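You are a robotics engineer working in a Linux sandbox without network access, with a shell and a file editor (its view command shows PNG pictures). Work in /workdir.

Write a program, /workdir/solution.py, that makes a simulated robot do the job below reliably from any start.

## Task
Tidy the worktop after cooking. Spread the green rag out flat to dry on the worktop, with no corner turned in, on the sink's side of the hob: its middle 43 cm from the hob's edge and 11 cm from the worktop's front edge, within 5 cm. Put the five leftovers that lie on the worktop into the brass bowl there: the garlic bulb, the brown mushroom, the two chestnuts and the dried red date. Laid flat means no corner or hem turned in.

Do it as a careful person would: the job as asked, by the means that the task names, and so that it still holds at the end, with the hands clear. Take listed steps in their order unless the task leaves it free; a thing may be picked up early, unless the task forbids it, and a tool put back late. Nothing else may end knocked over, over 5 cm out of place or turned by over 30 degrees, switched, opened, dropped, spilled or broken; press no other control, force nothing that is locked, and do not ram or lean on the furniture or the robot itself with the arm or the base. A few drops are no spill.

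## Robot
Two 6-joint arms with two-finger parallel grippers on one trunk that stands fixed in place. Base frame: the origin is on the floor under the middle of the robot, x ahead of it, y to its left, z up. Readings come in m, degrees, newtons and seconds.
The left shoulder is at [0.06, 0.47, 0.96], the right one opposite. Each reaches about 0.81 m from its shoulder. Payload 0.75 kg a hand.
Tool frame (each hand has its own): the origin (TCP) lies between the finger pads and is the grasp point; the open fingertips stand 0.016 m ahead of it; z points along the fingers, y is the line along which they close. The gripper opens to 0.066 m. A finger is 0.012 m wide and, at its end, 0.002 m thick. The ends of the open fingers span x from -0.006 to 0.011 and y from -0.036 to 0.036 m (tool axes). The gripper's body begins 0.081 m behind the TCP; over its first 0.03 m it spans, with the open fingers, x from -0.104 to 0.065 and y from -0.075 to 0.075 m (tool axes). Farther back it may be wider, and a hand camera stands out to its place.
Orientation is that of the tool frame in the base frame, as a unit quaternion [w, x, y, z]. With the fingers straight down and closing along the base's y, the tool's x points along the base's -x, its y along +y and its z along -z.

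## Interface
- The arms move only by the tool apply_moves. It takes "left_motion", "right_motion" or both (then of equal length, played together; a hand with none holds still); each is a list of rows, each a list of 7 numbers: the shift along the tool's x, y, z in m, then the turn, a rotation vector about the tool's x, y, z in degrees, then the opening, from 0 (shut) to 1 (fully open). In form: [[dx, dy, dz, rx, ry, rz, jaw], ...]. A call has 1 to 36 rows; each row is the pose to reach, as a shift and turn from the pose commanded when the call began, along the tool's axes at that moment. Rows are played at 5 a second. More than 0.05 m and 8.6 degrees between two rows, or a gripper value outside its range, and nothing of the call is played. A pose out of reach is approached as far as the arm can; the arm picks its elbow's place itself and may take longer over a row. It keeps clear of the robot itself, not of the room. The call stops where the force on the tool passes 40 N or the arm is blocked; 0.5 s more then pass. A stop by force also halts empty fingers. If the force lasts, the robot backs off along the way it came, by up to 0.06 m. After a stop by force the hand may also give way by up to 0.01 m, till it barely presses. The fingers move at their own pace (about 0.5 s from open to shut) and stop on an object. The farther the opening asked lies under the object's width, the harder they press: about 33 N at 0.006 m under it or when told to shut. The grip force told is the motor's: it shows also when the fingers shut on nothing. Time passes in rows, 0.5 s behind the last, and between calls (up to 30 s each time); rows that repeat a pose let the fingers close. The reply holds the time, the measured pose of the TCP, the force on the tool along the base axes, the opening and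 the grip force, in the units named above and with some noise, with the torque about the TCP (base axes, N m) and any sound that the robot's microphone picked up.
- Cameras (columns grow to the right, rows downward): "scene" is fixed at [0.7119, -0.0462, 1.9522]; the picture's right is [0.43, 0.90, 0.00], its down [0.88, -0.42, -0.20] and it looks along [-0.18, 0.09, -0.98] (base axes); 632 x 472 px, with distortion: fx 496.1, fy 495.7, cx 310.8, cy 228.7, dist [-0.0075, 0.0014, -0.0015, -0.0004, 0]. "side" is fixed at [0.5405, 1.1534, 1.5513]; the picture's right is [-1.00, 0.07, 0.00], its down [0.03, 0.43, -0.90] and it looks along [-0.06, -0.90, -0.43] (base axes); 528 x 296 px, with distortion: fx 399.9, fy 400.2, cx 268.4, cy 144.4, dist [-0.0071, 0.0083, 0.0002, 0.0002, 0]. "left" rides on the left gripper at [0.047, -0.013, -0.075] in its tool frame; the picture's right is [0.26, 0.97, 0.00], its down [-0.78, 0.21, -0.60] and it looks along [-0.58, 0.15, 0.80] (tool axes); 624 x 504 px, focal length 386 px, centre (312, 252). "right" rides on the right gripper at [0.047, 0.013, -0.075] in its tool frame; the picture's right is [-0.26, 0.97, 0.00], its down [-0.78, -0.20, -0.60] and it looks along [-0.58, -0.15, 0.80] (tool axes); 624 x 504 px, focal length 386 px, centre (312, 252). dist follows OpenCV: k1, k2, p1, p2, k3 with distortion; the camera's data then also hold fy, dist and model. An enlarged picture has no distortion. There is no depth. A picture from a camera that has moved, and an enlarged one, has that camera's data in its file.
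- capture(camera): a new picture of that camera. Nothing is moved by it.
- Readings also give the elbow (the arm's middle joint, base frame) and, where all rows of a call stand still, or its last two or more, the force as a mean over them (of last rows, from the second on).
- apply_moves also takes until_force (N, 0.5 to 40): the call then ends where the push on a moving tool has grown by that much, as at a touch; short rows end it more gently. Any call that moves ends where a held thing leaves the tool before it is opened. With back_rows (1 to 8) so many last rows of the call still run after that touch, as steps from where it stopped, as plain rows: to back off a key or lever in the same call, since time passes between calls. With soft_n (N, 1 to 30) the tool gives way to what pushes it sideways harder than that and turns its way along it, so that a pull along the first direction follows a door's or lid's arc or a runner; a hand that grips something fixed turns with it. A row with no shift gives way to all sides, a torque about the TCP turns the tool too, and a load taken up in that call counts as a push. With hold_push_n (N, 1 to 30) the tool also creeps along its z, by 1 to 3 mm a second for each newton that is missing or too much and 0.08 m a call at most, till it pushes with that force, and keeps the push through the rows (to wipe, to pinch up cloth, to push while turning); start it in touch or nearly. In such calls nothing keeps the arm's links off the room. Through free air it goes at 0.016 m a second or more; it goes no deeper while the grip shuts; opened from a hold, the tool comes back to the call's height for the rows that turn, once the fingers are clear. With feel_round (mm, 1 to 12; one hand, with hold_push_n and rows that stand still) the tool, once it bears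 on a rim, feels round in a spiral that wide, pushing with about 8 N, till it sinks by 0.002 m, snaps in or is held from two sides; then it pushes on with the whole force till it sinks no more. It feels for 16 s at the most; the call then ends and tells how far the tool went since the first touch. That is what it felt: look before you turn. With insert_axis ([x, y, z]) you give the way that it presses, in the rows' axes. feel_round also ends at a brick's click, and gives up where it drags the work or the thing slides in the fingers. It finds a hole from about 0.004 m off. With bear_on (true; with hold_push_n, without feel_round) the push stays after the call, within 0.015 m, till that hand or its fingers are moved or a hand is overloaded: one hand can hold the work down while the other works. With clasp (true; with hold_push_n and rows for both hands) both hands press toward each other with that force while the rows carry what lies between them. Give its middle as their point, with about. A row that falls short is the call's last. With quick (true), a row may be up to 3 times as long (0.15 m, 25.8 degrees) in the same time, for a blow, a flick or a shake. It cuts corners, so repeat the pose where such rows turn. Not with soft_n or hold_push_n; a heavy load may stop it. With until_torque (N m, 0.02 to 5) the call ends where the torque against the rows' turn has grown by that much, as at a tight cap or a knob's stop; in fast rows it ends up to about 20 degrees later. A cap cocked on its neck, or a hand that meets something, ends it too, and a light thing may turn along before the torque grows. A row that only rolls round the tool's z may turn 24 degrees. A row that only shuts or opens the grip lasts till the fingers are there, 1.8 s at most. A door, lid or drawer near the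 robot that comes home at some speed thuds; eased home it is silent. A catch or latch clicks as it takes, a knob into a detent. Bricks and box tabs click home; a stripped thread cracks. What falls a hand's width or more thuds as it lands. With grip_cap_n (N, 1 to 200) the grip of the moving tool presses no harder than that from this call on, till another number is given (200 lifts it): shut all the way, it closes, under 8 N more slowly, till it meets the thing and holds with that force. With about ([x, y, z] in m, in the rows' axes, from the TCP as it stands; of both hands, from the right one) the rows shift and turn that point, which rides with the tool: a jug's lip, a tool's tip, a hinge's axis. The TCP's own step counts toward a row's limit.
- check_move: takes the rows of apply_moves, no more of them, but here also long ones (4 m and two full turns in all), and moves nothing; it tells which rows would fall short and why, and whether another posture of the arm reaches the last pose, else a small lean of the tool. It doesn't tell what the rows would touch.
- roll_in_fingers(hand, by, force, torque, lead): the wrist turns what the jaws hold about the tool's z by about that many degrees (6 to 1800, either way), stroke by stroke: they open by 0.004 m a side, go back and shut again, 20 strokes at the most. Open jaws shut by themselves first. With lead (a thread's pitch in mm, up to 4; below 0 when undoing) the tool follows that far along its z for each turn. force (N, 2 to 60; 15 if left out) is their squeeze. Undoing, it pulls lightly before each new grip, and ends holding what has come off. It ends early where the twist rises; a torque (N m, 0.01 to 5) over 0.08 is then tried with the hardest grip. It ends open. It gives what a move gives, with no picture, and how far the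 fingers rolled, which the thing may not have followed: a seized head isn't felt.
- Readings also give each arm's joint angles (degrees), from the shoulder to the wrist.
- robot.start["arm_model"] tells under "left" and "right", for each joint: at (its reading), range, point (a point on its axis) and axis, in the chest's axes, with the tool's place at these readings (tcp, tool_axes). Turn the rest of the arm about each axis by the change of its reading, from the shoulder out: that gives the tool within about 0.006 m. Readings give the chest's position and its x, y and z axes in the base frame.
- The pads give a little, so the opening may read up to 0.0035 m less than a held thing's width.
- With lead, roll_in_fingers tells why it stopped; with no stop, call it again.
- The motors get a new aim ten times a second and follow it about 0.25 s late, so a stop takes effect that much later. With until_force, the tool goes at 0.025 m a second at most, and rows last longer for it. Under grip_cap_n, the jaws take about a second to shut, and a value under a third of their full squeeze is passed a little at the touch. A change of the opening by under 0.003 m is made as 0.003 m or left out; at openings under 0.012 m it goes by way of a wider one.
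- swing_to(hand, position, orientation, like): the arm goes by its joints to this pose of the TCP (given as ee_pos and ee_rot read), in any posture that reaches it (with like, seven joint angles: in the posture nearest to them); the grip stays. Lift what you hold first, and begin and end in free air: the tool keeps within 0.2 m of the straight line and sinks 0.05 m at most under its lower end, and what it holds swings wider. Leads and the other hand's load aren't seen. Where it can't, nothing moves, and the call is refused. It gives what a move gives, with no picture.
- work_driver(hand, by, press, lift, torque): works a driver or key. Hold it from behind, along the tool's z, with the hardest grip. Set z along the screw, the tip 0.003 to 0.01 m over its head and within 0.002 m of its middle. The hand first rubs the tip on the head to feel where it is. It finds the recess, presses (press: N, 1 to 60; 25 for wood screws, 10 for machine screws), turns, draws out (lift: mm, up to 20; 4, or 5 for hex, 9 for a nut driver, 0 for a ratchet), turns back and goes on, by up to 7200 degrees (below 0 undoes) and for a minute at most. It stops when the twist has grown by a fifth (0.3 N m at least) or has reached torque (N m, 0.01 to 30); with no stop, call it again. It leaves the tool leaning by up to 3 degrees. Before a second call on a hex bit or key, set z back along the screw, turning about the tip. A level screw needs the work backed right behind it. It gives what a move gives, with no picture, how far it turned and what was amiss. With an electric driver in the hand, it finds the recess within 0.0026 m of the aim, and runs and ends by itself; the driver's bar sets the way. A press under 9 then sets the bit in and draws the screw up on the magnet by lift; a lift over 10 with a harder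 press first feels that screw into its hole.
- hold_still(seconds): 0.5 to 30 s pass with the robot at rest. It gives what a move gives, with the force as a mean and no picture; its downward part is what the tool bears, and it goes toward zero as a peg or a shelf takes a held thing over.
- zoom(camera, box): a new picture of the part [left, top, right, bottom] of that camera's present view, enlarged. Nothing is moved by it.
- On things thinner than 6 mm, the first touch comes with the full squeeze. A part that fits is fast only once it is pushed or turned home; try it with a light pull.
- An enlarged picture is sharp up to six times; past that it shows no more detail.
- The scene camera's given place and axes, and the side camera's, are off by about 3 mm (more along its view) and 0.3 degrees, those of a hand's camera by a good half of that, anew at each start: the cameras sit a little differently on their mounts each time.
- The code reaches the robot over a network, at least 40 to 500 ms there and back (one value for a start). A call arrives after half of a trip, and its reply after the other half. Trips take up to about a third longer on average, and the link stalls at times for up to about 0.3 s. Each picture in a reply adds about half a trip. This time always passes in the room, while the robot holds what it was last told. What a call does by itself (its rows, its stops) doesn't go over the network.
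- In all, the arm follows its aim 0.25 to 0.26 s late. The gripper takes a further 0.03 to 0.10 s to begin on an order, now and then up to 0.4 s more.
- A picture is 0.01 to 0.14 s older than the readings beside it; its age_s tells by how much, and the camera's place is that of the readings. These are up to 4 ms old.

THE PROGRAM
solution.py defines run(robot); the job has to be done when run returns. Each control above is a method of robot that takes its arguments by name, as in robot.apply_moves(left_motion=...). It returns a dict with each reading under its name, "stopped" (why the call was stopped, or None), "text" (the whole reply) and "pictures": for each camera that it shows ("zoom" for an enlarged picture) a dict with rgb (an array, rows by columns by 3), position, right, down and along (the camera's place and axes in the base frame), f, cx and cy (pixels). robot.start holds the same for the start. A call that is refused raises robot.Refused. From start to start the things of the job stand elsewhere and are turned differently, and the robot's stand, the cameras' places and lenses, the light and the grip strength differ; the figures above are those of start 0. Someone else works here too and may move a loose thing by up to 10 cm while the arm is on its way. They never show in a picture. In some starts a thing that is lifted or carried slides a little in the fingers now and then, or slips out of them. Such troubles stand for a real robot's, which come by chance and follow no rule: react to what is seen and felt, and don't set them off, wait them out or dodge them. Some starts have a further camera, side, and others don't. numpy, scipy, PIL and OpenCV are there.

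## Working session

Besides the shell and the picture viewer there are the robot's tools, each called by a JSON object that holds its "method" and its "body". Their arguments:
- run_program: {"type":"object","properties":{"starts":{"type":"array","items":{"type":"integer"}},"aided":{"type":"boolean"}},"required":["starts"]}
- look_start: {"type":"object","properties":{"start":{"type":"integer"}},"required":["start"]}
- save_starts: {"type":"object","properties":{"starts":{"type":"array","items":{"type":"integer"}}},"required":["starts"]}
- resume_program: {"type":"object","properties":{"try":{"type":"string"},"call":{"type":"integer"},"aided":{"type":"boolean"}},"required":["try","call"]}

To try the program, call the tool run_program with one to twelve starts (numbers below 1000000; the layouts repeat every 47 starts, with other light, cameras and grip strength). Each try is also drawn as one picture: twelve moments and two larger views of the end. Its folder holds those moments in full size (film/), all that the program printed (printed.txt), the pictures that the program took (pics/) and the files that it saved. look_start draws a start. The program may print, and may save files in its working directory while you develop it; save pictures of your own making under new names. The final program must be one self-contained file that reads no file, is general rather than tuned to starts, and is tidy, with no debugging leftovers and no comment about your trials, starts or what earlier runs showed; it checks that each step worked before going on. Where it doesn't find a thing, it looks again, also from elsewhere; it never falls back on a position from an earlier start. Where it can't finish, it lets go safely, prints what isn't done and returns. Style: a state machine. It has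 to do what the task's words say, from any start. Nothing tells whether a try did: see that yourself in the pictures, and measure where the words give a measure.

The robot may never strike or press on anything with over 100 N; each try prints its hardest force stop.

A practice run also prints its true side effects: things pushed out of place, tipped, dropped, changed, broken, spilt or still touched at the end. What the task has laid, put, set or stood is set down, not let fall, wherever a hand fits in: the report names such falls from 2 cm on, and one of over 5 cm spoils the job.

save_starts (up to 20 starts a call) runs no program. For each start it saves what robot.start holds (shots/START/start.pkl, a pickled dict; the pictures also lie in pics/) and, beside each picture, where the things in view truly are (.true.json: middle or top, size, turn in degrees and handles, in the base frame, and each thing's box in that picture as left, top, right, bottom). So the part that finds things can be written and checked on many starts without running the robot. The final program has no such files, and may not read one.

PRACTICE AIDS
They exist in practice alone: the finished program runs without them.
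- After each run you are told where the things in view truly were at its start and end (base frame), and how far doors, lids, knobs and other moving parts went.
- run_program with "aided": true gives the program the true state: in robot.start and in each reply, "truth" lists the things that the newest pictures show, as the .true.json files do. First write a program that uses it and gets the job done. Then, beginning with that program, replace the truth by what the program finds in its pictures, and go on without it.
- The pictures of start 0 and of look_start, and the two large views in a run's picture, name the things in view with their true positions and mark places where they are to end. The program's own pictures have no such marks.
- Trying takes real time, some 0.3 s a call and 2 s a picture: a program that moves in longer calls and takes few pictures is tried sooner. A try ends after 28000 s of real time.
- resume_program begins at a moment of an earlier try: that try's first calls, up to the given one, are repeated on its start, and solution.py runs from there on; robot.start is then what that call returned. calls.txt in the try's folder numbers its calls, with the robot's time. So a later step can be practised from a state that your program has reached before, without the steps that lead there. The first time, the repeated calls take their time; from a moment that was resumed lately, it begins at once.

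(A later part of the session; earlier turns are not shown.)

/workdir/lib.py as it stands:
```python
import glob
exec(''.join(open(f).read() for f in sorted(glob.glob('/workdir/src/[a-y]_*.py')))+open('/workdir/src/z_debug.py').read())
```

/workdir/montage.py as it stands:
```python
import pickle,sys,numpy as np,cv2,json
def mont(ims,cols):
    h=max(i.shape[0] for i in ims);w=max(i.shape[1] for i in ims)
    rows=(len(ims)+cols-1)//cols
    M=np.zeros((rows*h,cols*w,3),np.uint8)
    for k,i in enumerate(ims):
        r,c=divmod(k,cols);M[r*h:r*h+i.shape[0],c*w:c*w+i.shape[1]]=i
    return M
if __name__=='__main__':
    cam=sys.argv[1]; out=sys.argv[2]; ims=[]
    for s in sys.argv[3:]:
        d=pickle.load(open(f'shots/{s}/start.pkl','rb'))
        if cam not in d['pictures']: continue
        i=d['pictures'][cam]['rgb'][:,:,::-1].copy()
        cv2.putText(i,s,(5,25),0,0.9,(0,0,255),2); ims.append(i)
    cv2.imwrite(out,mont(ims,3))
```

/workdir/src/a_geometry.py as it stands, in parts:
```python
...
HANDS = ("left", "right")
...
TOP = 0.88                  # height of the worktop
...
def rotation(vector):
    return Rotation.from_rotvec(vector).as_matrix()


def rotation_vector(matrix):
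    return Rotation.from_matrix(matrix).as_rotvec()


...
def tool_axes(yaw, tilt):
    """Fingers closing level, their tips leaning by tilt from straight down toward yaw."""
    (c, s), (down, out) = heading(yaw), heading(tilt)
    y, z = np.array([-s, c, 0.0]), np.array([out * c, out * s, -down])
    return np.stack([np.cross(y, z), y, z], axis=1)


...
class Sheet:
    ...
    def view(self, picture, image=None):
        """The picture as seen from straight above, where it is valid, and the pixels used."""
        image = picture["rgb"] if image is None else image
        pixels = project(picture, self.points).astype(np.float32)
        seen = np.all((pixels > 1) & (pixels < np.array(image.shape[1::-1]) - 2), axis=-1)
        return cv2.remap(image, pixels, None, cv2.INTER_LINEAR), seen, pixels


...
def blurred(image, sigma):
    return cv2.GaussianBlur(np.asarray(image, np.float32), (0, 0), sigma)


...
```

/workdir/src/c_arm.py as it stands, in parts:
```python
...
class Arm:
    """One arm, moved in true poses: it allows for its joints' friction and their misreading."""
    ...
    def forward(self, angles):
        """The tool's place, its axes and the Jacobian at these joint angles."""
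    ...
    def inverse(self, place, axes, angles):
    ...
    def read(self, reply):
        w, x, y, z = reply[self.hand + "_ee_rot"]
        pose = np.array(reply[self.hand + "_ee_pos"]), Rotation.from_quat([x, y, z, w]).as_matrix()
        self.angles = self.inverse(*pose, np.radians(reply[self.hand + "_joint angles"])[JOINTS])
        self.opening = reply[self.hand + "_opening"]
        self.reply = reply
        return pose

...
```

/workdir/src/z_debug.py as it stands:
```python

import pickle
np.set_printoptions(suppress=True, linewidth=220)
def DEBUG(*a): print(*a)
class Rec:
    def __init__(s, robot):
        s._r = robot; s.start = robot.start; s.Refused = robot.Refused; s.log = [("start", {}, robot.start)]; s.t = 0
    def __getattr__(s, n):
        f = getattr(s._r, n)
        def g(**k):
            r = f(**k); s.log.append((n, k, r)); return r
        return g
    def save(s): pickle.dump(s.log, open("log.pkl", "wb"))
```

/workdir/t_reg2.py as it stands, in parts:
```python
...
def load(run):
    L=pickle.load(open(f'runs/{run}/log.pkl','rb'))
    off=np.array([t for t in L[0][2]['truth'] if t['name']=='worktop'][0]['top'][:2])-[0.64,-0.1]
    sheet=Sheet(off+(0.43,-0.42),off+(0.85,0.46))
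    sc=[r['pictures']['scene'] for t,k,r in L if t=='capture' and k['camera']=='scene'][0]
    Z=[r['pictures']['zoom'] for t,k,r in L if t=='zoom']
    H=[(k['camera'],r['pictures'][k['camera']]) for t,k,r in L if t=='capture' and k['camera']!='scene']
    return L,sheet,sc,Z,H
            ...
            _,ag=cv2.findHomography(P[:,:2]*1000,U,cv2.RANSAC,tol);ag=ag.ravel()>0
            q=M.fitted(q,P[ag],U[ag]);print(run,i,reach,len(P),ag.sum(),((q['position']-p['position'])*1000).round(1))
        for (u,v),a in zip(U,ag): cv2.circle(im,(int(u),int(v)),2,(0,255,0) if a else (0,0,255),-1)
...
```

View /workdir/start0/pics/000_scene.png

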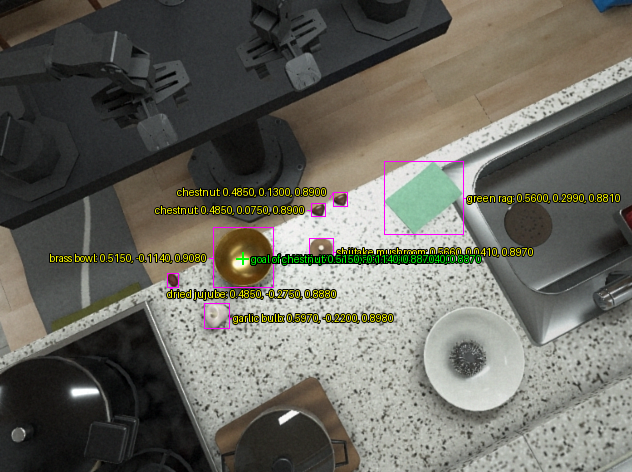

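```bash
cd /workdir && cat > t_mos.py <<'EOF'
from lib import *
import montage
from t_reg2 import load
ims=[]
for s in (2,5,8,14,18,26,34,42):
    L,sheet,sc,Z,H=load(f'006_start{s}')
    tot=0;w=1e-9
    for p in [sc]+Z:
        v,seen,_=sheet.view(p);k=(p['f']/1000)**4*seen[...,None]
        tot=tot+v*k;w=w+k
    im=(tot/w).astype(np.uint8)[::-1,::-1,::-1][60:].copy()
    cv2.putText(im,str(s),(5,25),0,0.9,(0,0,255),2);ims.append(im)
    print(s,[round(p['f']) for p in [sc]+Z],sc['position'])
cv2.imwrite('v/a.png',montage.mont(ims,2))
EOF
python3 t_mos.py; cat shots/0/pics/*scene.true.json | head -c 5000
```

```text
2 [644, 1623, 1653, 1680] [ 0.2528 -0.0605  1.955 ]
5 [640, 1277, 1313, 1344] [ 0.4091 -0.0205  1.9723]
8 [514, 1273, 1324, 1377] [ 0.7457 -0.0404  1.9442]
14 [422, 1186, 1235, 1292] [ 0.6205 -0.08    1.9842]
18 [431, 1137, 1221, 1317] [ 0.6149 -0.1421  1.95  ]
26 [466, 1303, 1382, 1457] [ 0.6338 -0.0814  1.9741]
34 [431, 1137, 1254, 1382] [ 0.6817 -0.286   1.9482]
42 [438, 1137, 1229, 1325] [ 0.7359 -0.1152  1.9511]
{"time_s": 0.0, "things": [{"name": "green rag", "centre": [0.56, 0.299, 0.881], "corners": [[0.625, 0.239, 0.881], [0.591, 0.381, 0.881], [0.495, 0.359, 0.881], [0.528, 0.216, 0.881]], "top_z": 0.886, "own_corners": [[0.495, 0.359, 0.881], [0.528, 0.216, 0.881], [0.625, 0.239, 0.881], [0.591, 0.381, 0.881]], "lies_open": 1.0, "box": [384, 161, 463, 234]}, {"name": "worktop", "top": [0.64, -0.1, 0.88], "size": [0.42, 0.28], "yaw": -90.0}, {"name": "dried jujube", "centre": [0.485, -0.275, 0.888], "size": [0.021, 0.032, 0.017], "yaw": -90.0, "tilt": 0, "foot_top_z": [0.88, 0.897], "box": [167, 273, 178, 287]}, {"name": "brass bowl", "centre": [0.515, -0.114, 0.908], "size": [0.124, 0.124, 0.056], "yaw": -90.0, "tilt": 0, "foot_top_z": [0.88, 0.936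], "box": [213, 227, 273, 287]}, {"name": "garlic bulb", "centre": [0.597, -0.22, 0.898], "size": [0.05, 0.05, 0.036], "yaw": -6.0, "tilt": 10, "foot_top_z": [0.874, 0.921], "box": [204, 303, 229, 328]}, {"name": "shiitake mushroom", "centre": [0.566, 0.041, 0.897], "size": [0.052, 0.052, 0.034], "yaw": -33.0, "tilt": 0, "foot_top_z": [0.88, 0.914], "box": [309, 238, 333, 261]}, {"name": "chestnut", "centre": [0.485, 0.075, 0.89], "size": [0.033, 0.032, 0.019], "yaw": -90.0, "tilt": 0, "foot_top_z": [0.88, 0.899], "box": [311, 203, 325, 216]}, {"name": "chestnut", "centre": [0.485, 0.13, 0.89], "size": [0.033, 0.032, 0.019], "yaw": -90.0, "tilt": 0, "foot_top_z": [0.88, 0.899], "box": [333, 192, 347, 206]}]}
```

View /workdir/v/a.png

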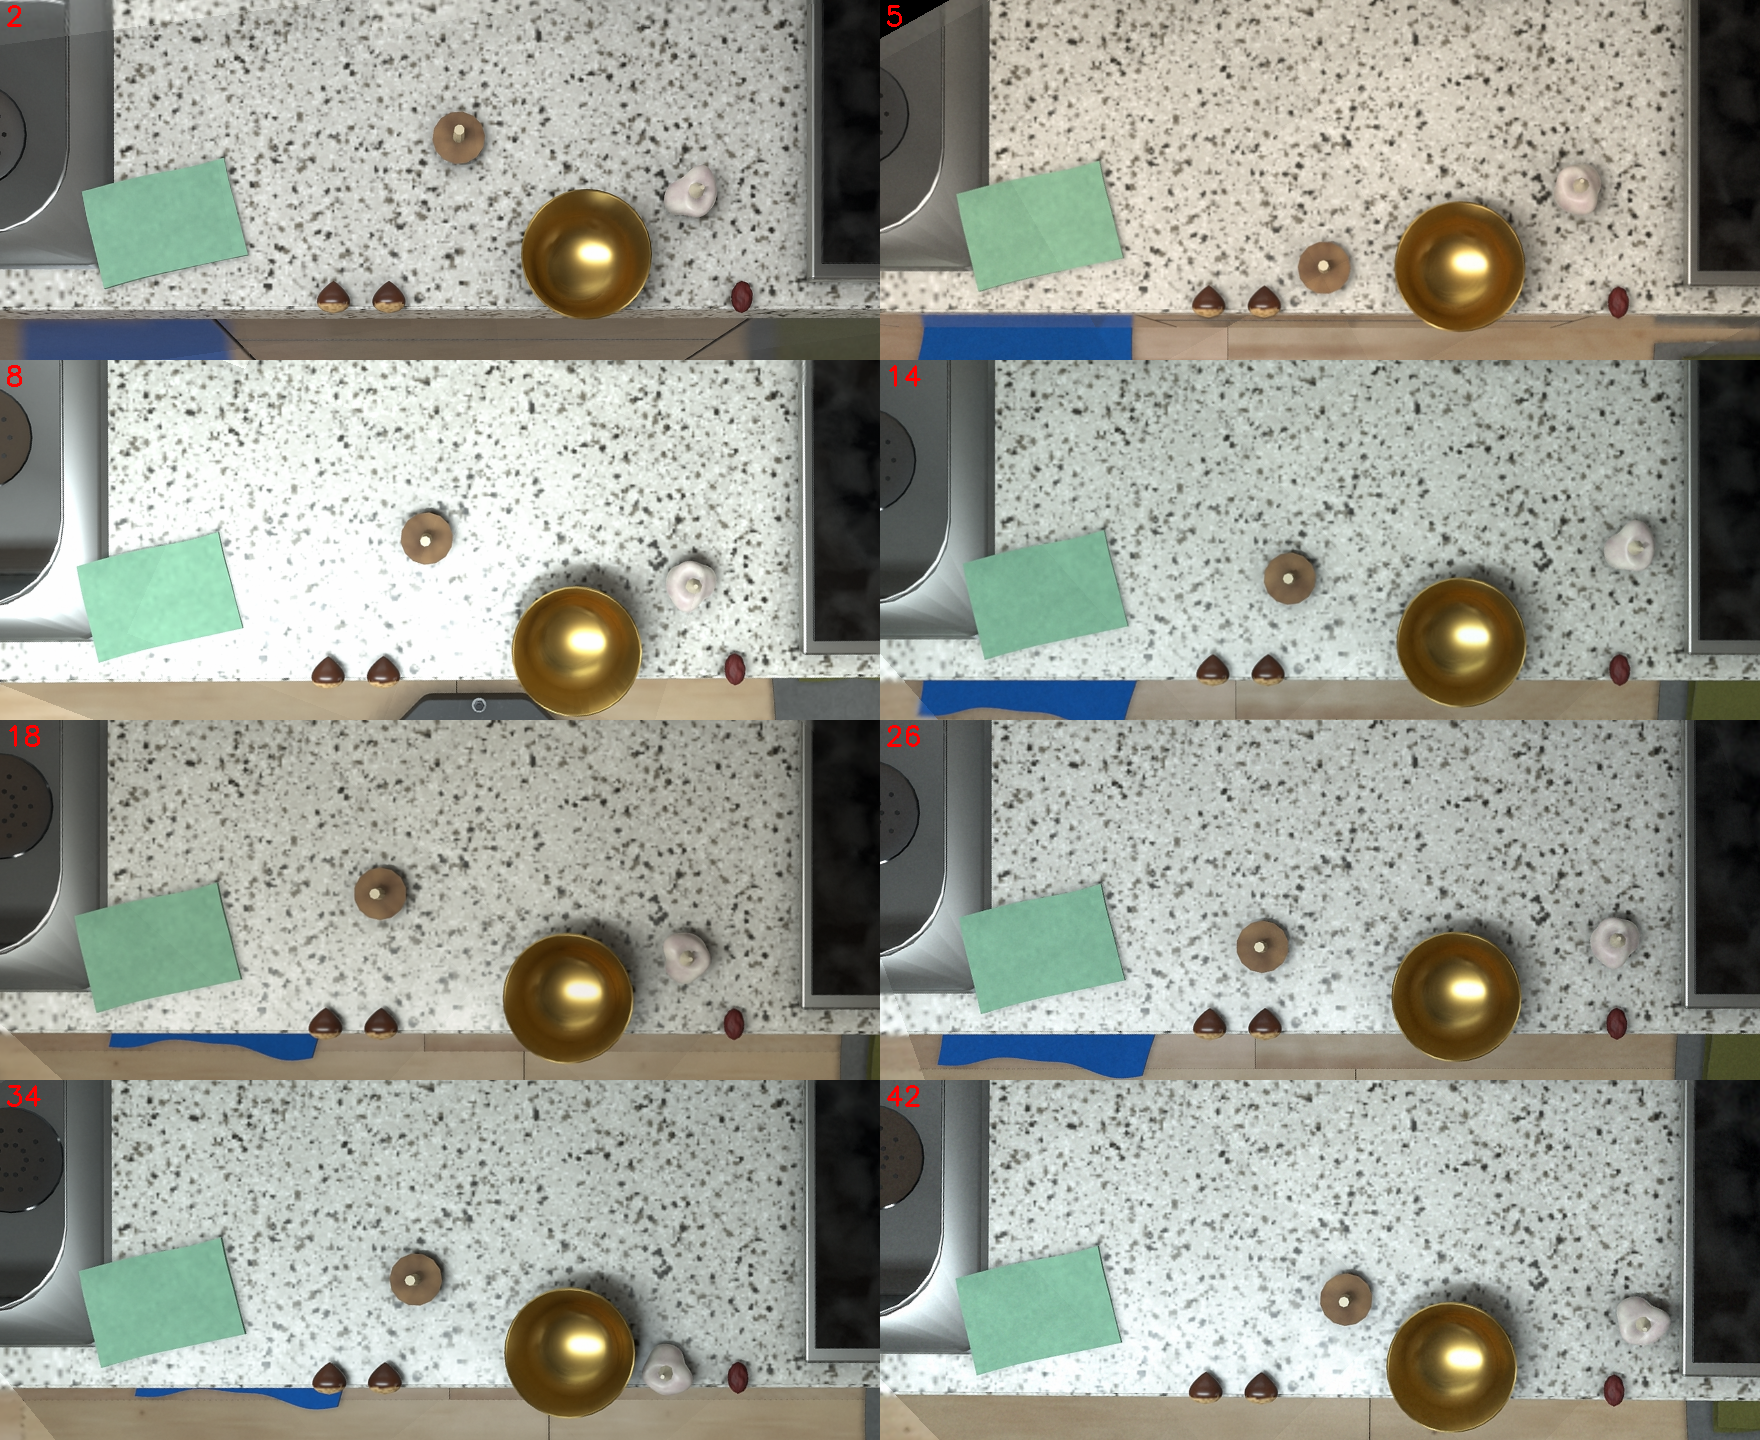

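```bash
cd /workdir && cat > t_col.py <<'EOF'
from lib import *
import montage,pickle
from t_reg2 import load
D={}
for s in (2,5,8,14,18,26,34,42):
    L,sheet,sc,Z,H=load(f'006_start{s}')
    tot=0;w=1e-9
    for p in [sc]+Z:
        v,seen,_=sheet.view(p);k=(p['f']/1000)**4*seen[...,None]
        tot=tot+v*k;w=w+k
    D[s]=((tot/w).astype(np.float32),sheet.low,sc['position'],L[0][2]['truth'])
pickle.dump(D,open('v/mos.pkl','wb'))
ims=[];ims2=[]
for s,(im,low,cam,T) in D.items():
    reg=im[60:330,120:750].reshape(-1,3);reg=reg[(reg.max(1)<250)]
    reg=reg[reg.sum(1)>np.percentile(reg.sum(1),40)]
    white=np.median(reg,0);print(s,white)
    n=blurred(im,1.5)/white
    pink=((n[...,0]+n[...,2])/2-n[...,1])/n.mean(-1).clip(0.2)
    red=(n[...,0]-n[...,1])/n.mean(-1).clip(0.2)
    a=np.clip(128+red*1500,0,255).astype(np.uint8)
    ims.append(cv2.cvtColor(a[::-1,::-1][100:].copy(),cv2.COLOR_GRAY2BGR))
    hsv=cv2.cvtColor(n.astype(np.float32),cv2.COLOR_RGB2HSV)
    for t in T:
        if 'centre' not in t: continue
        c=np.array(t['centre']);xy=c[:2]+(c[:2]-cam[:2])*(c[2]-TOP)/1.05
        r={'green':.03,'dried':.006,'brass':.052,'garli':.017,'shiit':.02,'chest':.008}[t['name'][:5]]
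        g=np.moveaxis(np.indices(im.shape[:2]),0,-1)*.001+low
        m=np.linalg.norm(g-xy,axis=-1)<r
        h=(hsv[m][:,0]+60)%360-60
        print('   ',t['name'][:8].ljust(8),'H',np.percentile(h,[10,50,90]).round(0),'S',np.percentile(hsv[m][:,1],[10,50,90]).round(2),'V',np.percentile(hsv[m][:,2],[10,50,90]).round(2),'red',np.percentile(red[m],[10,50,90]).round(3))
cv2.imwrite('v/a.png',montage.mont(ims,2))
EOF
python3 t_col.py
```

```text
2 [202.17764 203.27066 196.60696]
    green ra H [152. 153. 153.] S [0.27 0.27 0.27] V [0.9  0.92 0.93] red [-0.316 -0.312 -0.309]
    dried ju H [-2. -1.  2.] S [0.29 0.48 0.52] V [0.4  0.45 0.47] red [0.348 0.69  0.802]
    brass bo H [34. 36. 42.] S [0.47 0.7  0.85] V [0.39 0.49 0.96] red [0.178 0.405 0.614]
    garlic b H [-8.  8. 37.] S [0.04 0.05 0.13] V [0.82 1.01 1.08] red [0.028 0.051 0.064]
    shiitake H [27. 28. 36.] S [0.25 0.37 0.39] V [0.56 0.67 0.73] red [0.111 0.252 0.263]
    chestnut H [12. 23. 34.] S [0.22 0.38 0.42] V [0.42 0.71 0.9 ] red [0.177 0.223 0.393]
    chestnut H [11. 23. 34.] S [0.21 0.39 0.46] V [0.45 0.7  0.9 ] red [0.18  0.221 0.444]
5 [213.21375 205.71646 190.20752]
    green ra H [151. 152. 152.] S [0.26 0.27 0.27] V [0.89 0.92 0.94] red [-0.311 -0.306 -0.302]
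    dried ju H [-3. -2. -0.] S [0.4  0.44 0.5 ] V [0.44 0.5  0.53] red [0.541 0.627 0.739]
    brass bo H [33. 36. 43.] S [0.5  0.73 0.87] V [0.41 0.51 1.01] red [0.184 0.45  0.655]
    garlic b H [-15.   1.  37.] S [0.05 0.07 0.14] V [0.8  0.94 1.05] red [0.049 0.061 0.072]
    shiitake H [25. 28. 32.] S [0.28 0.38 0.39] V [0.56 0.64 0.74] red [0.149 0.257 0.268]
    chestnut H [11. 15. 28.] S [0.2  0.37 0.46] V [0.4  0.45 0.77] red [0.178 0.342 0.459]
    chestnut H [11. 15. 28.] S [0.21 0.39 0.45] V [0.4  0.46 0.73] red [0.179 0.368 0.453]
8 [229.49686 235.3822  227.26659]
    green ra H [152. 152. 153.] S [0.26 0.27 0.27] V [0.94 0.97 0.99] red [-0.311 -0.306 -0.303]
    dried ju H [-3. -1. -0.] S [0.39 0.46 0.51] V [0.43 0.48 0.54] red [0.522 0.668 0.768]
    brass bo H [33. 36. 43.] S [0.47 0.69 0.83] V [0.4  0.51 1.03] red [0.15  0.396 0.604]
    garlic b H [-11.   4.  38.] S [0.04 0.06 0.13] V [0.79 0.91 1.04] red [0.033 0.052 0.064]
    shiitake H [26. 28. 30.] S [0.25 0.36 0.37] V [0.56 0.64 0.72] red [0.143 0.242 0.251]
    chestnut H [14. 15. 16.] S [0.31 0.37 0.48] V [0.34 0.39 0.43] red [0.292 0.362 0.486]
    chestnut H [14. 15. 16.] S [0.34 0.4  0.46] V [0.36 0.43 0.47] red [0.308 0.394 0.466]
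14 [190.92038 199.05307 191.16762]
    green ra H [152. 153. 153.] S [0.27 0.27 0.28] V [0.88 0.89 0.91] red [-0.319 -0.314 -0.31 ]
    dried ju H [-2. -1.  1.] S [0.4  0.47 0.51] V [0.39 0.44 0.5 ] red [0.535 0.672 0.771]
    brass bo H [33. 36. 42.] S [0.51 0.73 0.87] V [0.39 0.48 1.  ] red [0.195 0.445 0.664]
    garlic b H [-9.  9. 40.] S [0.04 0.06 0.13] V [0.7  0.94 1.04] red [0.017 0.053 0.068]
    shiitake H [26. 28. 31.] S [0.22 0.37 0.39] V [0.51 0.62 0.73] red [0.116 0.248 0.26 ]
    chestnut H [12. 14. 15.] S [0.07 0.36 0.43] V [0.35 0.39 0.62] red [0.067 0.352 0.426]
    chestnut H [ 9. 15. 16.] S [0.06 0.4  0.46] V [0.4  0.42 0.72] red [0.057 0.392 0.458]
18 [188.19795 189.20053 177.90714]
    green ra H [151. 152. 152.] S [0.27 0.27 0.27] V [0.87 0.89 0.91] red [-0.316 -0.309 -0.305]
    dried ju H [-2. -1.  1.] S [0.4  0.47 0.54] V [0.38 0.47 0.49] red [0.534 0.677 0.841]
    brass bo H [33. 36. 42.] S [0.51 0.72 0.88] V [0.37 0.46 1.03] red [0.191 0.43  0.645]
    garlic b H [-8.  4. 36.] S [0.05 0.06 0.14] V [0.72 0.89 0.99] red [0.041 0.06  0.075]
    shiitake H [26. 28. 33.] S [0.29 0.38 0.39] V [0.48 0.61 0.72] red [0.149 0.258 0.276]
    chestnut H [10. 15. 19.] S [0.18 0.39 0.54] V [0.35 0.4  0.61] red [0.176 0.371 0.554]
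    chestnut H [ 9. 14. 17.] S [0.17 0.39 0.5 ] V [0.34 0.42 0.61] red [0.162 0.378 0.511]
26 [192.42177 198.99721 194.25562]
    green ra H [151. 152. 152.] S [0.26 0.27 0.27] V [0.9  0.91 0.93] red [-0.314 -0.309 -0.305]
    dried ju H [-3. -2. -1.] S [0.39 0.44 0.5 ] V [0.41 0.45 0.47] red [0.525 0.62  0.751]
    brass bo H [33. 36. 41.] S [0.52 0.73 0.88] V [0.38 0.45 0.99] red [0.202 0.445 0.675]
    garlic b H [-10.   5.  36.] S [0.05 0.07 0.14] V [0.66 0.85 0.99] red [0.046 0.063 0.076]
    shiitake H [25. 27. 31.] S [0.28 0.37 0.39] V [0.53 0.62 0.7 ] red [0.16  0.254 0.267]
    chestnut H [ 9. 13. 16.] S [0.18 0.35 0.46] V [0.37 0.41 0.63] red [0.169 0.356 0.468]
    chestnut H [ 8. 13. 16.] S [0.18 0.38 0.46] V [0.4  0.44 0.63] red [0.174 0.384 0.479]
34 [196.97679 205.30946 199.43513]
    green ra H [151. 152. 152.] S [0.26 0.27 0.27] V [0.88 0.9  0.91] red [-0.312 -0.307 -0.303]
    dried ju H [-2. -0. 10.] S [0.34 0.44 0.51] V [0.4  0.44 0.53] red [0.388 0.621 0.755]
    brass bo H [35. 36. 41.] S [0.5  0.7  0.85] V [0.37 0.44 1.03] red [0.195 0.414 0.595]
    garlic b H [-12.   6.  36.] S [0.05 0.07 0.14] V [0.71 0.86 0.98] red [0.045 0.058 0.075]
    shiitake H [26. 28. 33.] S [0.18 0.37 0.38] V [0.5  0.62 0.79] red [0.083 0.248 0.26 ]
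    chestnut H [ 8. 19. 33.] S [0.18 0.37 0.42] V [0.4  0.61 0.84] red [0.167 0.243 0.391]
    chestnut H [ 7. 16. 32.] S [0.15 0.35 0.43] V [0.42 0.59 0.8 ] red [0.131 0.248 0.424]
42 [209.45107 218.49275 215.1294 ]
    green ra H [151. 151. 152.] S [0.26 0.27 0.27] V [0.86 0.88 0.89] red [-0.315 -0.308 -0.302]
    dried ju H [-2. -1.  0.] S [0.41 0.49 0.53] V [0.37 0.42 0.48] red [0.567 0.725 0.816]
    brass bo H [33. 36. 41.] S [0.5  0.7  0.85] V [0.37 0.46 1.02] red [0.185 0.413 0.627]
    garlic b H [ 0. 13. 37.] S [0.06 0.07 0.14] V [0.57 0.82 0.91] red [0.041 0.059 0.069]
    shiitake H [26. 28. 31.] S [0.28 0.37 0.39] V [0.5  0.59 0.68] red [0.161 0.251 0.263]
    chestnut H [12. 14. 16.] S [0.3  0.4  0.51] V [0.32 0.37 0.42] red [0.29  0.394 0.531]
    chestnut H [12. 14. 15.] S [0.29 0.41 0.48] V [0.32 0.4  0.46] red [0.289 0.414 0.494]
```

View /workdir/v/a.png

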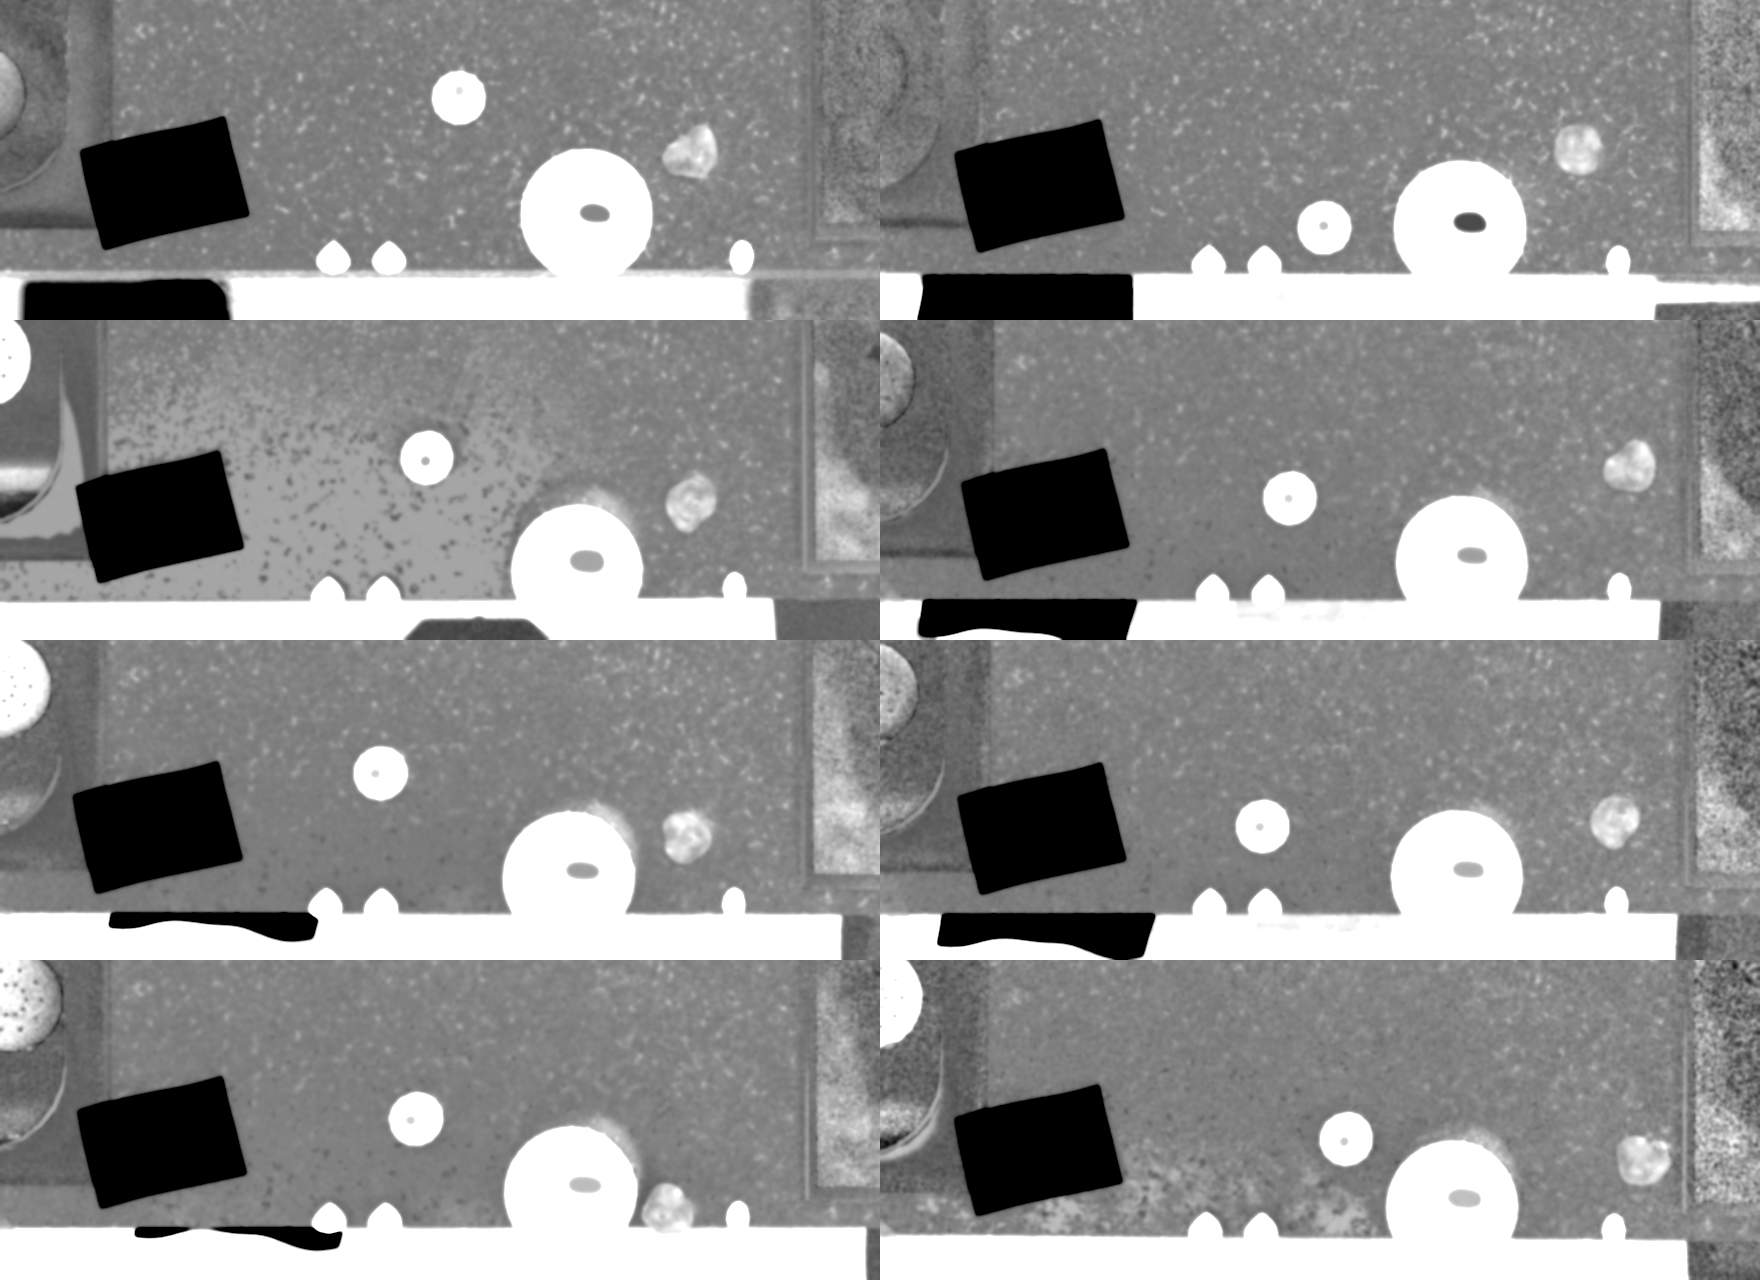

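```bash
cd /workdir && cat t_fr3.py; python3 - <<'EOF'
from lib import *
d=pickle.load(open('shots/0/start.pkl','rb'))
for h in HANDS: print(h,d['arm_model'][h])
for s in (2,5,8,14,18,26,34,42):
    L=pickle.load(open(f'runs/006_start{s}/log.pkl','rb'))
    P={}
    for t,k,r in L:
        for th in r.get('truth',[]):
            if 'centre' in th:
                key=th['name']+(str(round(th['centre'][1],1)) if 'chest' in th['name'] else '')
                P.setdefault(key,set()).add(tuple(th['centre']))
    print(s,{k:v for k,v in P.items() if len(v)>1})
EOF
```

```text
from lib import *
import re,glob,types
D=[]
for run in sorted(glob.glob('runs/006*')):
    L=pickle.load(open(run+'/log.pkl','rb'));lines=[l for l in open(run+'/printed.txt') if l.startswith('move')]
    rb=types.SimpleNamespace(start=L[0][2]);A={h:Arm(rb,h) for h in HANDS};C={}
    for h,a in A.items():
        p,R,J=a.forward(a.angles);e=rotation_vector(tool_axes(0,0)@R.T)
        l=np.zeros(6);l[[1,3,5]]=np.linalg.solve(J[3:,[1,3,5]],e);C[h]=a.forward(a.angles+l)[:2]
        if run.endswith('5') or run.endswith('8'):print(h,np.degrees(l).round(2))
    for l,(k,r) in zip(lines,[(k,r) for t,k,r in L if t=='apply_moves']):
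        h=l.split()[1];a=A[h];row=np.array(k[h+'_motion'][-1]);p,R=C[h];C[h]=p+R@row[:3],R@rotation(np.radians(row[3:6]))
        ways=np.array(re.search(r'ways \[(.*?)\]',l)[1].split(),float)
        q0=a.angles;P,R=a.read(r);q=a.angles;lag=np.degrees(a.inverse(*C[h],q)-q);sh=a.shoulder[:2];W=P-0.2*R[:,2]
        if run.endswith('start2') and h=='left' or np.degrees(q[2])<28:continue
        re_=0.306*np.sin(q[1]+np.radians(11.3))
        D.append((np.degrees(q-q0),ways,lag,re_,np.linalg.norm(W[:2]-sh),np.linalg.norm(P[:2]-sh),np.degrees(q[2]),run[9:]+h))
for j in range(6):
  for way in(1,-1):
    S=[d for d in D if d[1][j]==way and d[0][j]*way>(1.0 if j!=3 else .4)]
    y=np.array([d[2][j] for d in S]);X=np.array([[1,d[4]-0.5] for d in S]);c=np.linalg.lstsq(X,y,rcond=None)[0]
    X2=np.array([[1,d[3]] for d in S]);c2=np.linalg.lstsq(X2,y,rcond=None)[0]
    print(j,way,len(S),'mean %.2f sd %.2f'%(y.mean(),y.std()),'wrist',c.round(2),(y-X@c).std().round(2),'elbow',c2.round(2),(y-X2@c2).std().round(2))
for d in D:
    if d[6]<36: print(d[7],round(d[6]),d[1][[1,2,4]],d[0][[1,2,4]].round(1),d[2][[1,2,4]].round(2))
left {'at': [59.82, 12.17, 0.0, 62.01, -0.03, 106.4, 59.69], 'range': [[-175.0, 175.0], [-104.0, 70.0], [0.0, 0.0], [2.0, 178.0], [-175.0, 175.0], [-105.0, 126.0], [-175.0, 175.0]], 'point': [[0.06, 0.47, -0.048], [0.06, 0.47, 0.0], [0.06, 0.47, 0.0], [0.1211, 0.365, 0.2807], [0.2178, 0.1987, 0.3352], [0.2662, 0.1155, 0.3625], [0.2657, 0.1164, 0.2577]], 'axis': [[0.0, 0.0, -1.0], [0.8644, 0.5027, 0.0], [0.0, 0.0, 0.0], [0.8644, 0.5027, 0.0], [-0.4837, 0.8317, -0.2725], [0.8644, 0.5028, 0.0004], [0.0047, -0.009, 0.9999]], 'slides': [False, False, False, False, False, False, False], 'tcp': [0.2653, 0.1173, 0.1627], 'tool_axes': [[-1.0, 0.0014, 0.004], [0.0014, 1.0,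 0.009], [-0.0039, 0.009, -1.0]]}
right {'at': [59.57, 11.57, 0.0, 57.81, -0.01, 111.24, 59.4], 'range': [[-175.0, 175.0], [-104.0, 70.0], [0.0, 0.0], [2.0, 178.0], [-175.0, 175.0], [-105.0, 126.0], [-175.0, 175.0]], 'point': [[0.06, -0.47, -0.0481], [0.06, -0.47, 0.0], [0.06, -0.47, 0.0], [0.12, -0.3678, 0.282], [0.2148, -0.2064, 0.3524], [0.2622, -0.1257, 0.3876], [0.2617, -0.1267, 0.2829]], 'axis': [[0.0, 0.0, 1.0], [-0.8623, 0.5065, 0.0], [0.0, 0.0, 0.0], [-0.8623, 0.5065, 0.0], [0.474, 0.807, 0.3522], [-0.8622, 0.5065, -0.0002], [-0.0053, -0.0094, -0.9999]], 'slides': [False, False, False, False, False, False, False], 'tcp': [0.2612, -0.1276, 0.1879], 'tool_axes': [[-1.0, -0.0021, 0.0045], [-0.0021, 1.0, -0.0093], [-0.0045, -0.0094, -0.9999]]}
2 {}
5 {'chestnut0.1': {(0.485, 0.075, 0.89), (0.485, 0.13, 0.89)}}
8 {'chestnut0.1': {(0.485, 0.075, 0.89), (0.485, 0.13, 0.89)}}
14 {}
18 {}
26 {'chestnut0.1': {(0.535, 0.075, 0.89), (0.535, 0.13, 0.89)}}
34 {}
42 {'chestnut0.1': {(0.535, 0.075, 0.89), (0.535, 0.13, 0.89)}}
```

```bash
cd /workdir && cat > t_h.py <<'EOF'
from lib import *
import montage
from t_reg2 import load
ims=[]
for s in (2,8,34,42):
    L,sheet,sc,Z,H=load(f'006_start{s}')
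    for h,p in H:
        if p['position'][0]>0.3: ims.append(cv2.resize(p['rgb'][:,:,::-1],None,fx=.6,fy=.6,interpolation=cv2.INTER_AREA))
cv2.imwrite('v/a.png',montage.mont(ims,5))
EOF
python3 t_h.py
```

```text
(no output)
```

View /workdir/v/a.png

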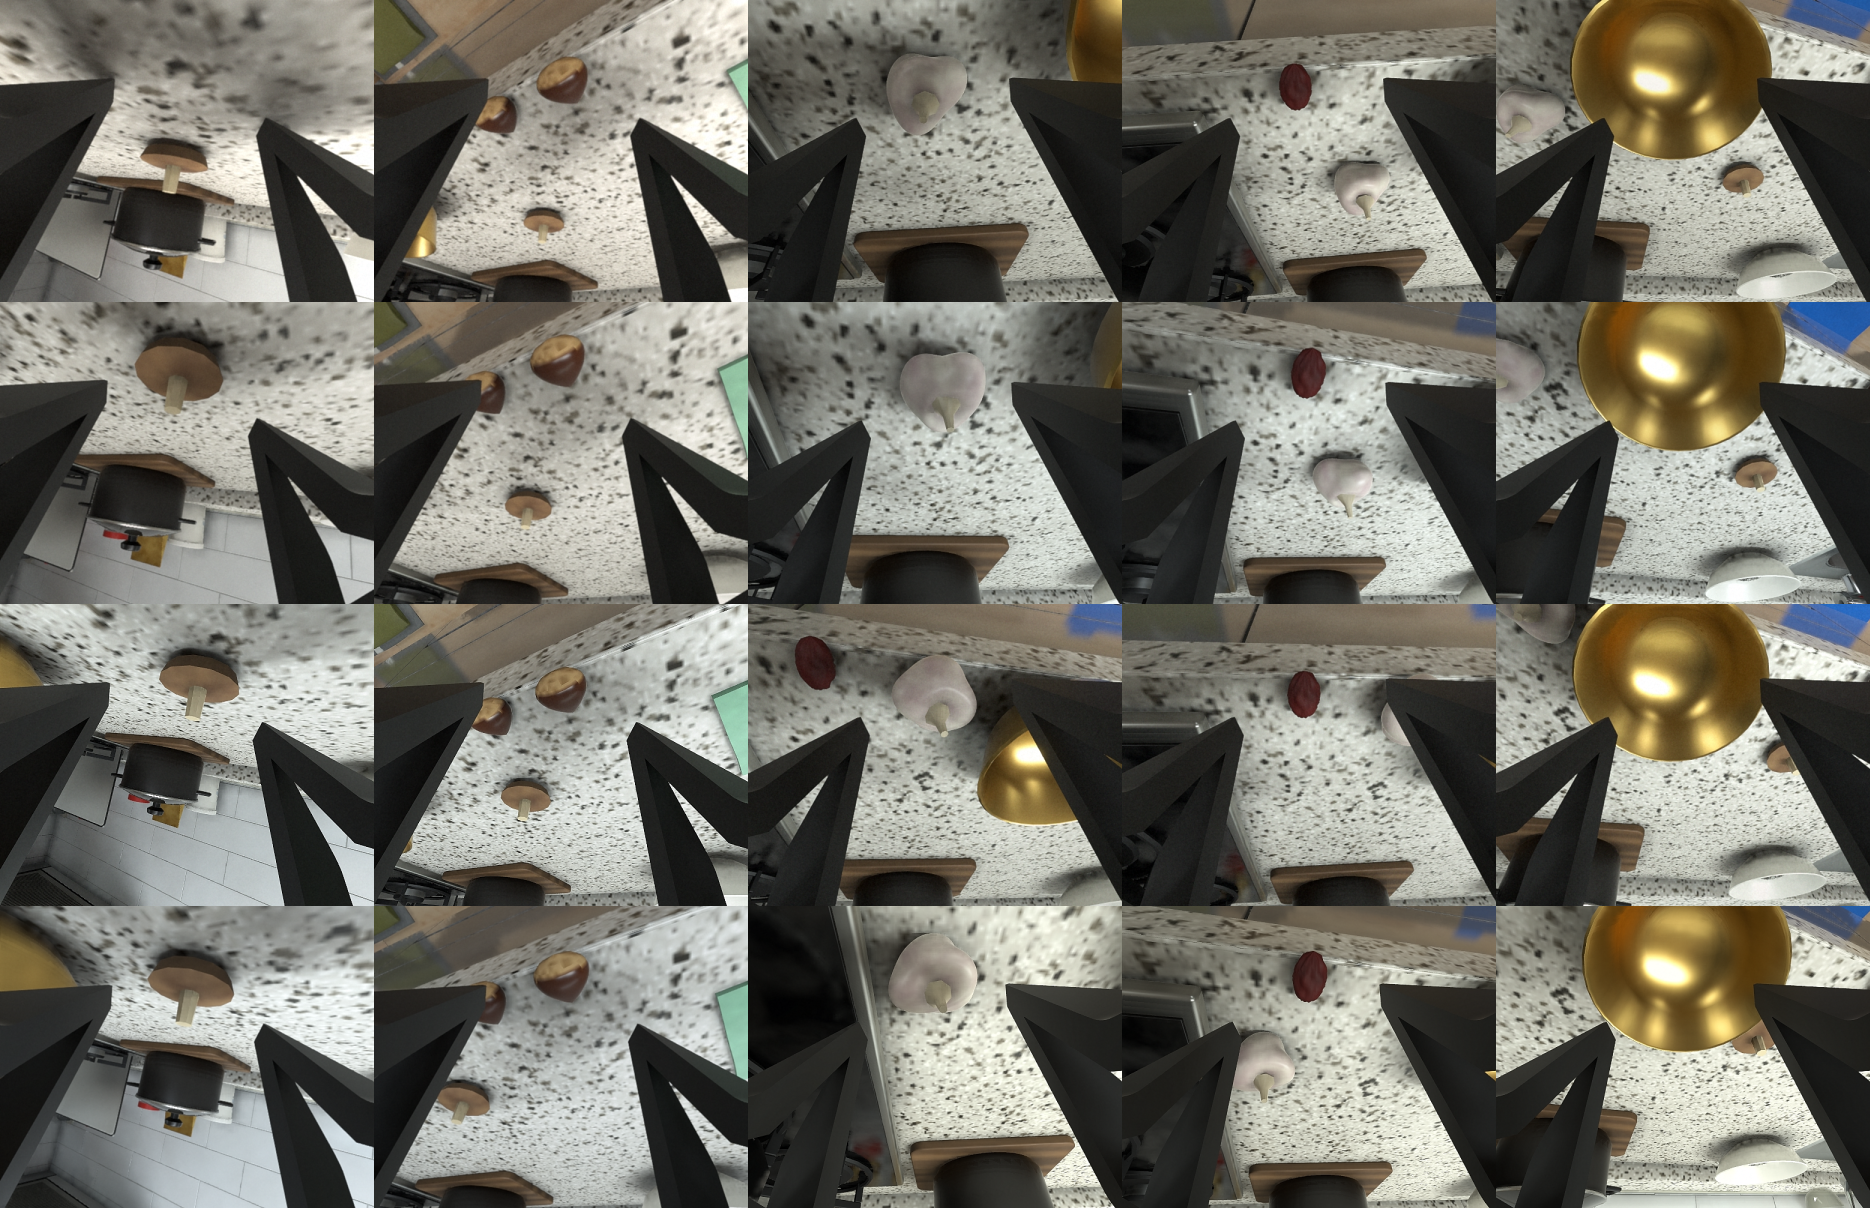

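```bash
cd /workdir && cat > t_fr4.py <<'EOF'
from lib import *
import re,glob,types
SEQ=[]
for run in sorted(glob.glob('runs/006*')):
    L=pickle.load(open(run+'/log.pkl','rb'));lines=[l for l in open(run+'/printed.txt') if l.startswith('move')]
    rb=types.SimpleNamespace(start=L[0][2]);A={h:Arm(rb,h) for h in HANDS};C={};S={h:[] for h in HANDS}
    for h,a in A.items():
        p,R,J=a.forward(a.angles);e=rotation_vector(tool_axes(0,0)@R.T)
        l=np.zeros(6);l[[1,3,5]]=np.linalg.solve(J[3:,[1,3,5]],e);C[h]=a.forward(a.angles+l)[:2]
    for l,(k,r) in zip(lines,[(k,r) for t,k,r in L if t=='apply_moves']):
        h=l.split()[1];a=A[h];row=np.array(k[h+'_motion'][-1]);p,R=C[h];C[h]=p+R@row[:3],R@rotation(np.radians(row[3:6]))
        ways=np.array(re.search(r'ways \[(.*?)\]',l)[1].split(),float)
        q0=a.angles;P,R=a.read(r);q=a.angles;lag=np.degrees(a.inverse(*C[h],q)-q);sh=a.shoulder[:2];W=P-0.2*R[:,2]
        if run.endswith('start2') and h=='left' or np.degrees(q[2])<28:continue
        S[h].append((np.degrees(q-q0),ways,lag,np.linalg.norm(W[:2]-sh),a.forward(q)[2][:3],np.degrees(q[2])))
    SEQ+=list(S.values())
def model(r,ways):
    sag=np.array([0.04,-1.42-5.3*(r-.5),0.05,-0.19,-0.17,0.1]);m=np.array([0.16,1.18+.8*(r-.5),.55,.11,.28,.18])
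    return sag+ways*m
for g,g2 in ((0,0),(.3,0),(.5,0),(.7,0),(1,0),(.5,.3),(.5,-.3),(.3,.3)):
    E=[]
    for S in SEQ:
        b=np.zeros((6,3))
        for tr,ways,lag,r,J,el in S:
            w=ways.astype(int);ok=tr*ways>0.5
            e=(lag-model(r,ways)-b[range(6),w])*ok
            b[range(6),w]+=g*e;b[range(6),-w]+=g*g2*e
            E.append(J@np.radians(e)*1000)
    E=np.array(E);print(g,g2,np.sqrt((E**2).mean(0)).round(2),np.abs(E).max(0).round(1))
for S in SEQ[3:8:2]:
    for tr,ways,lag,r,J,el in S: print(ways.astype(int),tr.round(0),(lag-model(r,ways)).round(2),round(r,2),round(el))
    print()
EOF
python3 t_fr4.py
```

```text
0 0 [1.16 0.86 2.46] [ 6.1  5.4 10. ]
0.3 0 [1.2  0.86 2.3 ] [6.3 5.3 8.3]
0.5 0 [1.29 0.93 2.51] [6.4 5.1 8. ]
0.7 0 [1.39 1.02 2.85] [6.5 5.  8.2]
1 0 [1.6  1.2  3.49] [ 6.7  5.6 13.8]
0.5 0.3 [1.29 0.92 2.39] [6.4 5.2 8.3]
0.5 -0.3 [1.29 0.95 2.67] [6.3 5.1 8.6]
0.3 0.3 [1.22 0.86 2.28] [6.3 5.3 8.2]
[-1 -1  1 -1 -1 -1] [-12. -45.  66.  -0. -24. -42.] [ 0.05  0.19 -0.55  0.3   0.52 -0.08] 0.28 101
[-1  1 -1  1  1 -1] [-18.  50. -49.   2.  -8. -21.] [-0.04  0.34 -0.35 -0.05 -0.01 -0.02] 0.52 52
[ 0  1  1 -1 -1  1] [-0.  2.  3. -1. -5.  1.] [-0.05  0.11 -0.14  0.    0.07 -0.16] 0.53 55
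[-1 -1 -1  1  1 -1] [-0. -0. -4.  1.  5. -1.] [ 0.06  0.31 -0.22 -0.18  0.32 -0.04] 0.53 51
[-1 -1  1 -1 -1  0] [ -1. -20.  33.  -0. -14.  -0.] [ 0.04  0.26 -0.69  0.08  0.55 -0.05] 0.44 84
[ 1  1  1  1 -1  1] [ 0.  2.  2.  0. -4. -0.] [-0.07 -0.04 -0.21 -0.01 -0.03  0.21] 0.44 86
[-1 -1 -1  0  1  1] [-0. -2. -2.  0.  5.  0.] [ 0.09  0.17 -0.11 -0.1  -0.15 -0.06] 0.44 83
[ 1  1 -1 -1  1 -1] [ 12.  28. -51.  -0.  20.   0.] [-0.03  0.32 -0.32 -0.    0.2  -0.05] 0.55 32
[-1 -1  1  1 -1  1] [-0.  0. -0.  0.  0.  0.] [-0.01  0.9  -0.51 -0.05  0.25  0.17] 0.55 32
[ 1 -1  1  1  1  1] [  7. -60.  69.  -0.   2.  19.] [-0.04  0.3  -0.61  0.18  0.38 -0.14] 0.28 100

[ 1 -1  1  0 -1 -1] [  0. -13.  22.  -0. -10. -30.] [-0.26 -0.43 -0.2   0.24  0.45 -0.04] 0.29 100
[-1  1 -1 -1 -1 -1] [-31.  40. -33.  -4. -17. -16.] [-0.11 -0.31  0.62  0.1   0.05  0.01] 0.49 67
[ 1  1  1 -1 -1  1] [ 0.  1.  3. -0. -5.  1.] [-0.11 -0.11  0.19  0.03 -0.04 -0.11] 0.49 70
[ 0 -1 -1  1  1  1] [ 0. -1. -3.  0.  5.  0.] [-0.09 -0.26  0.33  0.4  -0.08 -0.28] 0.49 67
[-1 -1  1 -1 -1 -1] [ -3. -23.  34.  -0. -13.  -0.] [ 0.01 -0.02 -0.34  0.33  0.36 -0.01] 0.37 101
[ 1  1  1  1 -1  1] [ 0.  3.  2.  0. -5.  0.] [-0.07 -0.04 -0.41  0.07  0.44 -0.19] 0.38 103
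[-1 -1 -1 -1  1 -1] [-0. -2. -2. -0.  6. -0.] [-0.07 -0.07 -0.16  0.03  0.18 -0.07] 0.37 101
[ 1  1 -1  1  1 -1] [ 17.  17. -28.  -0.  11.   0.] [-0.21 -0.03 -0.26  0.45  0.09 -0.3 ] 0.46 73
[-1  0 -1  0 -1  1] [-0.  0. -0.  0. -0.  0.] [-0.17  1.1  -0.41  0.29  0.46 -0.12] 0.47 72
[ 1 -1  1  1  1  1] [ 21. -35.  28.   0.  17.  20.] [-0.16 -0.11 -0.36  0.21  0.41  0.04] 0.29 100

[-1 -1  1 -1 -1 -1] [-11. -28.  40.  -0. -14. -41.] [-0.18  0.1  -0.24  0.21  0.12 -0.32] 0.28 100
[-1  1 -1 -1  1 -1] [-28.  54. -56.  -1.  -8. -17.] [ 0.02 -0.4   0.97  0.11 -0.45 -0.04] 0.54 45
[ 1 -1  1 -1 -1  1] [ 0.  0.  5.  0. -6.  1.] [ 0.08  1.43  0.13 -0.28 -0.11 -0.3 ] 0.54 49
[-1 -1 -1 -1  1 -1] [-0. -0. -2. -0.  4. -1.] [-0.07  0.48 -0.4   0.1   0.21 -0.49] 0.54 47
[ 1 -1  1  1 -1 -1] [  3. -19.  31.   0. -14.  -1.] [-0.03 -0.04  0.04 -0.09  0.04  0.25] 0.46 78
[-1  1  1 -1 -1  1] [-0.  1.  3. -0. -5.  1.] [ 0.06 -0.35 -0.2  -0.3   0.21 -0.14] 0.46 81
[ 1 -1 -1 -1  1  0] [ 0. -2. -2. -0.  5.  0.] [-0.12  0.07  0.01 -0.09  0.1  -0.2 ] 0.46 79
[ 1  1 -1  0  1 -1] [ 13.  22. -41.  -0.  15.   0.] [-0.    0.08  0.06  0.06  0.14 -0.36] 0.54 38
[ 0  0  1  1 -1 -1] [ 0.  0. -0.  0. -0. -0.] [ 0.11  0.92  0.05  0.15  0.2  -0.19] 0.54 37
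[ 1 -1  1  1  1  1] [ 15. -57.  64.  -0.   7.  20.] [ 0.03  0.1  -0.19  0.31  0.17 -0.06] 0.28 101
```

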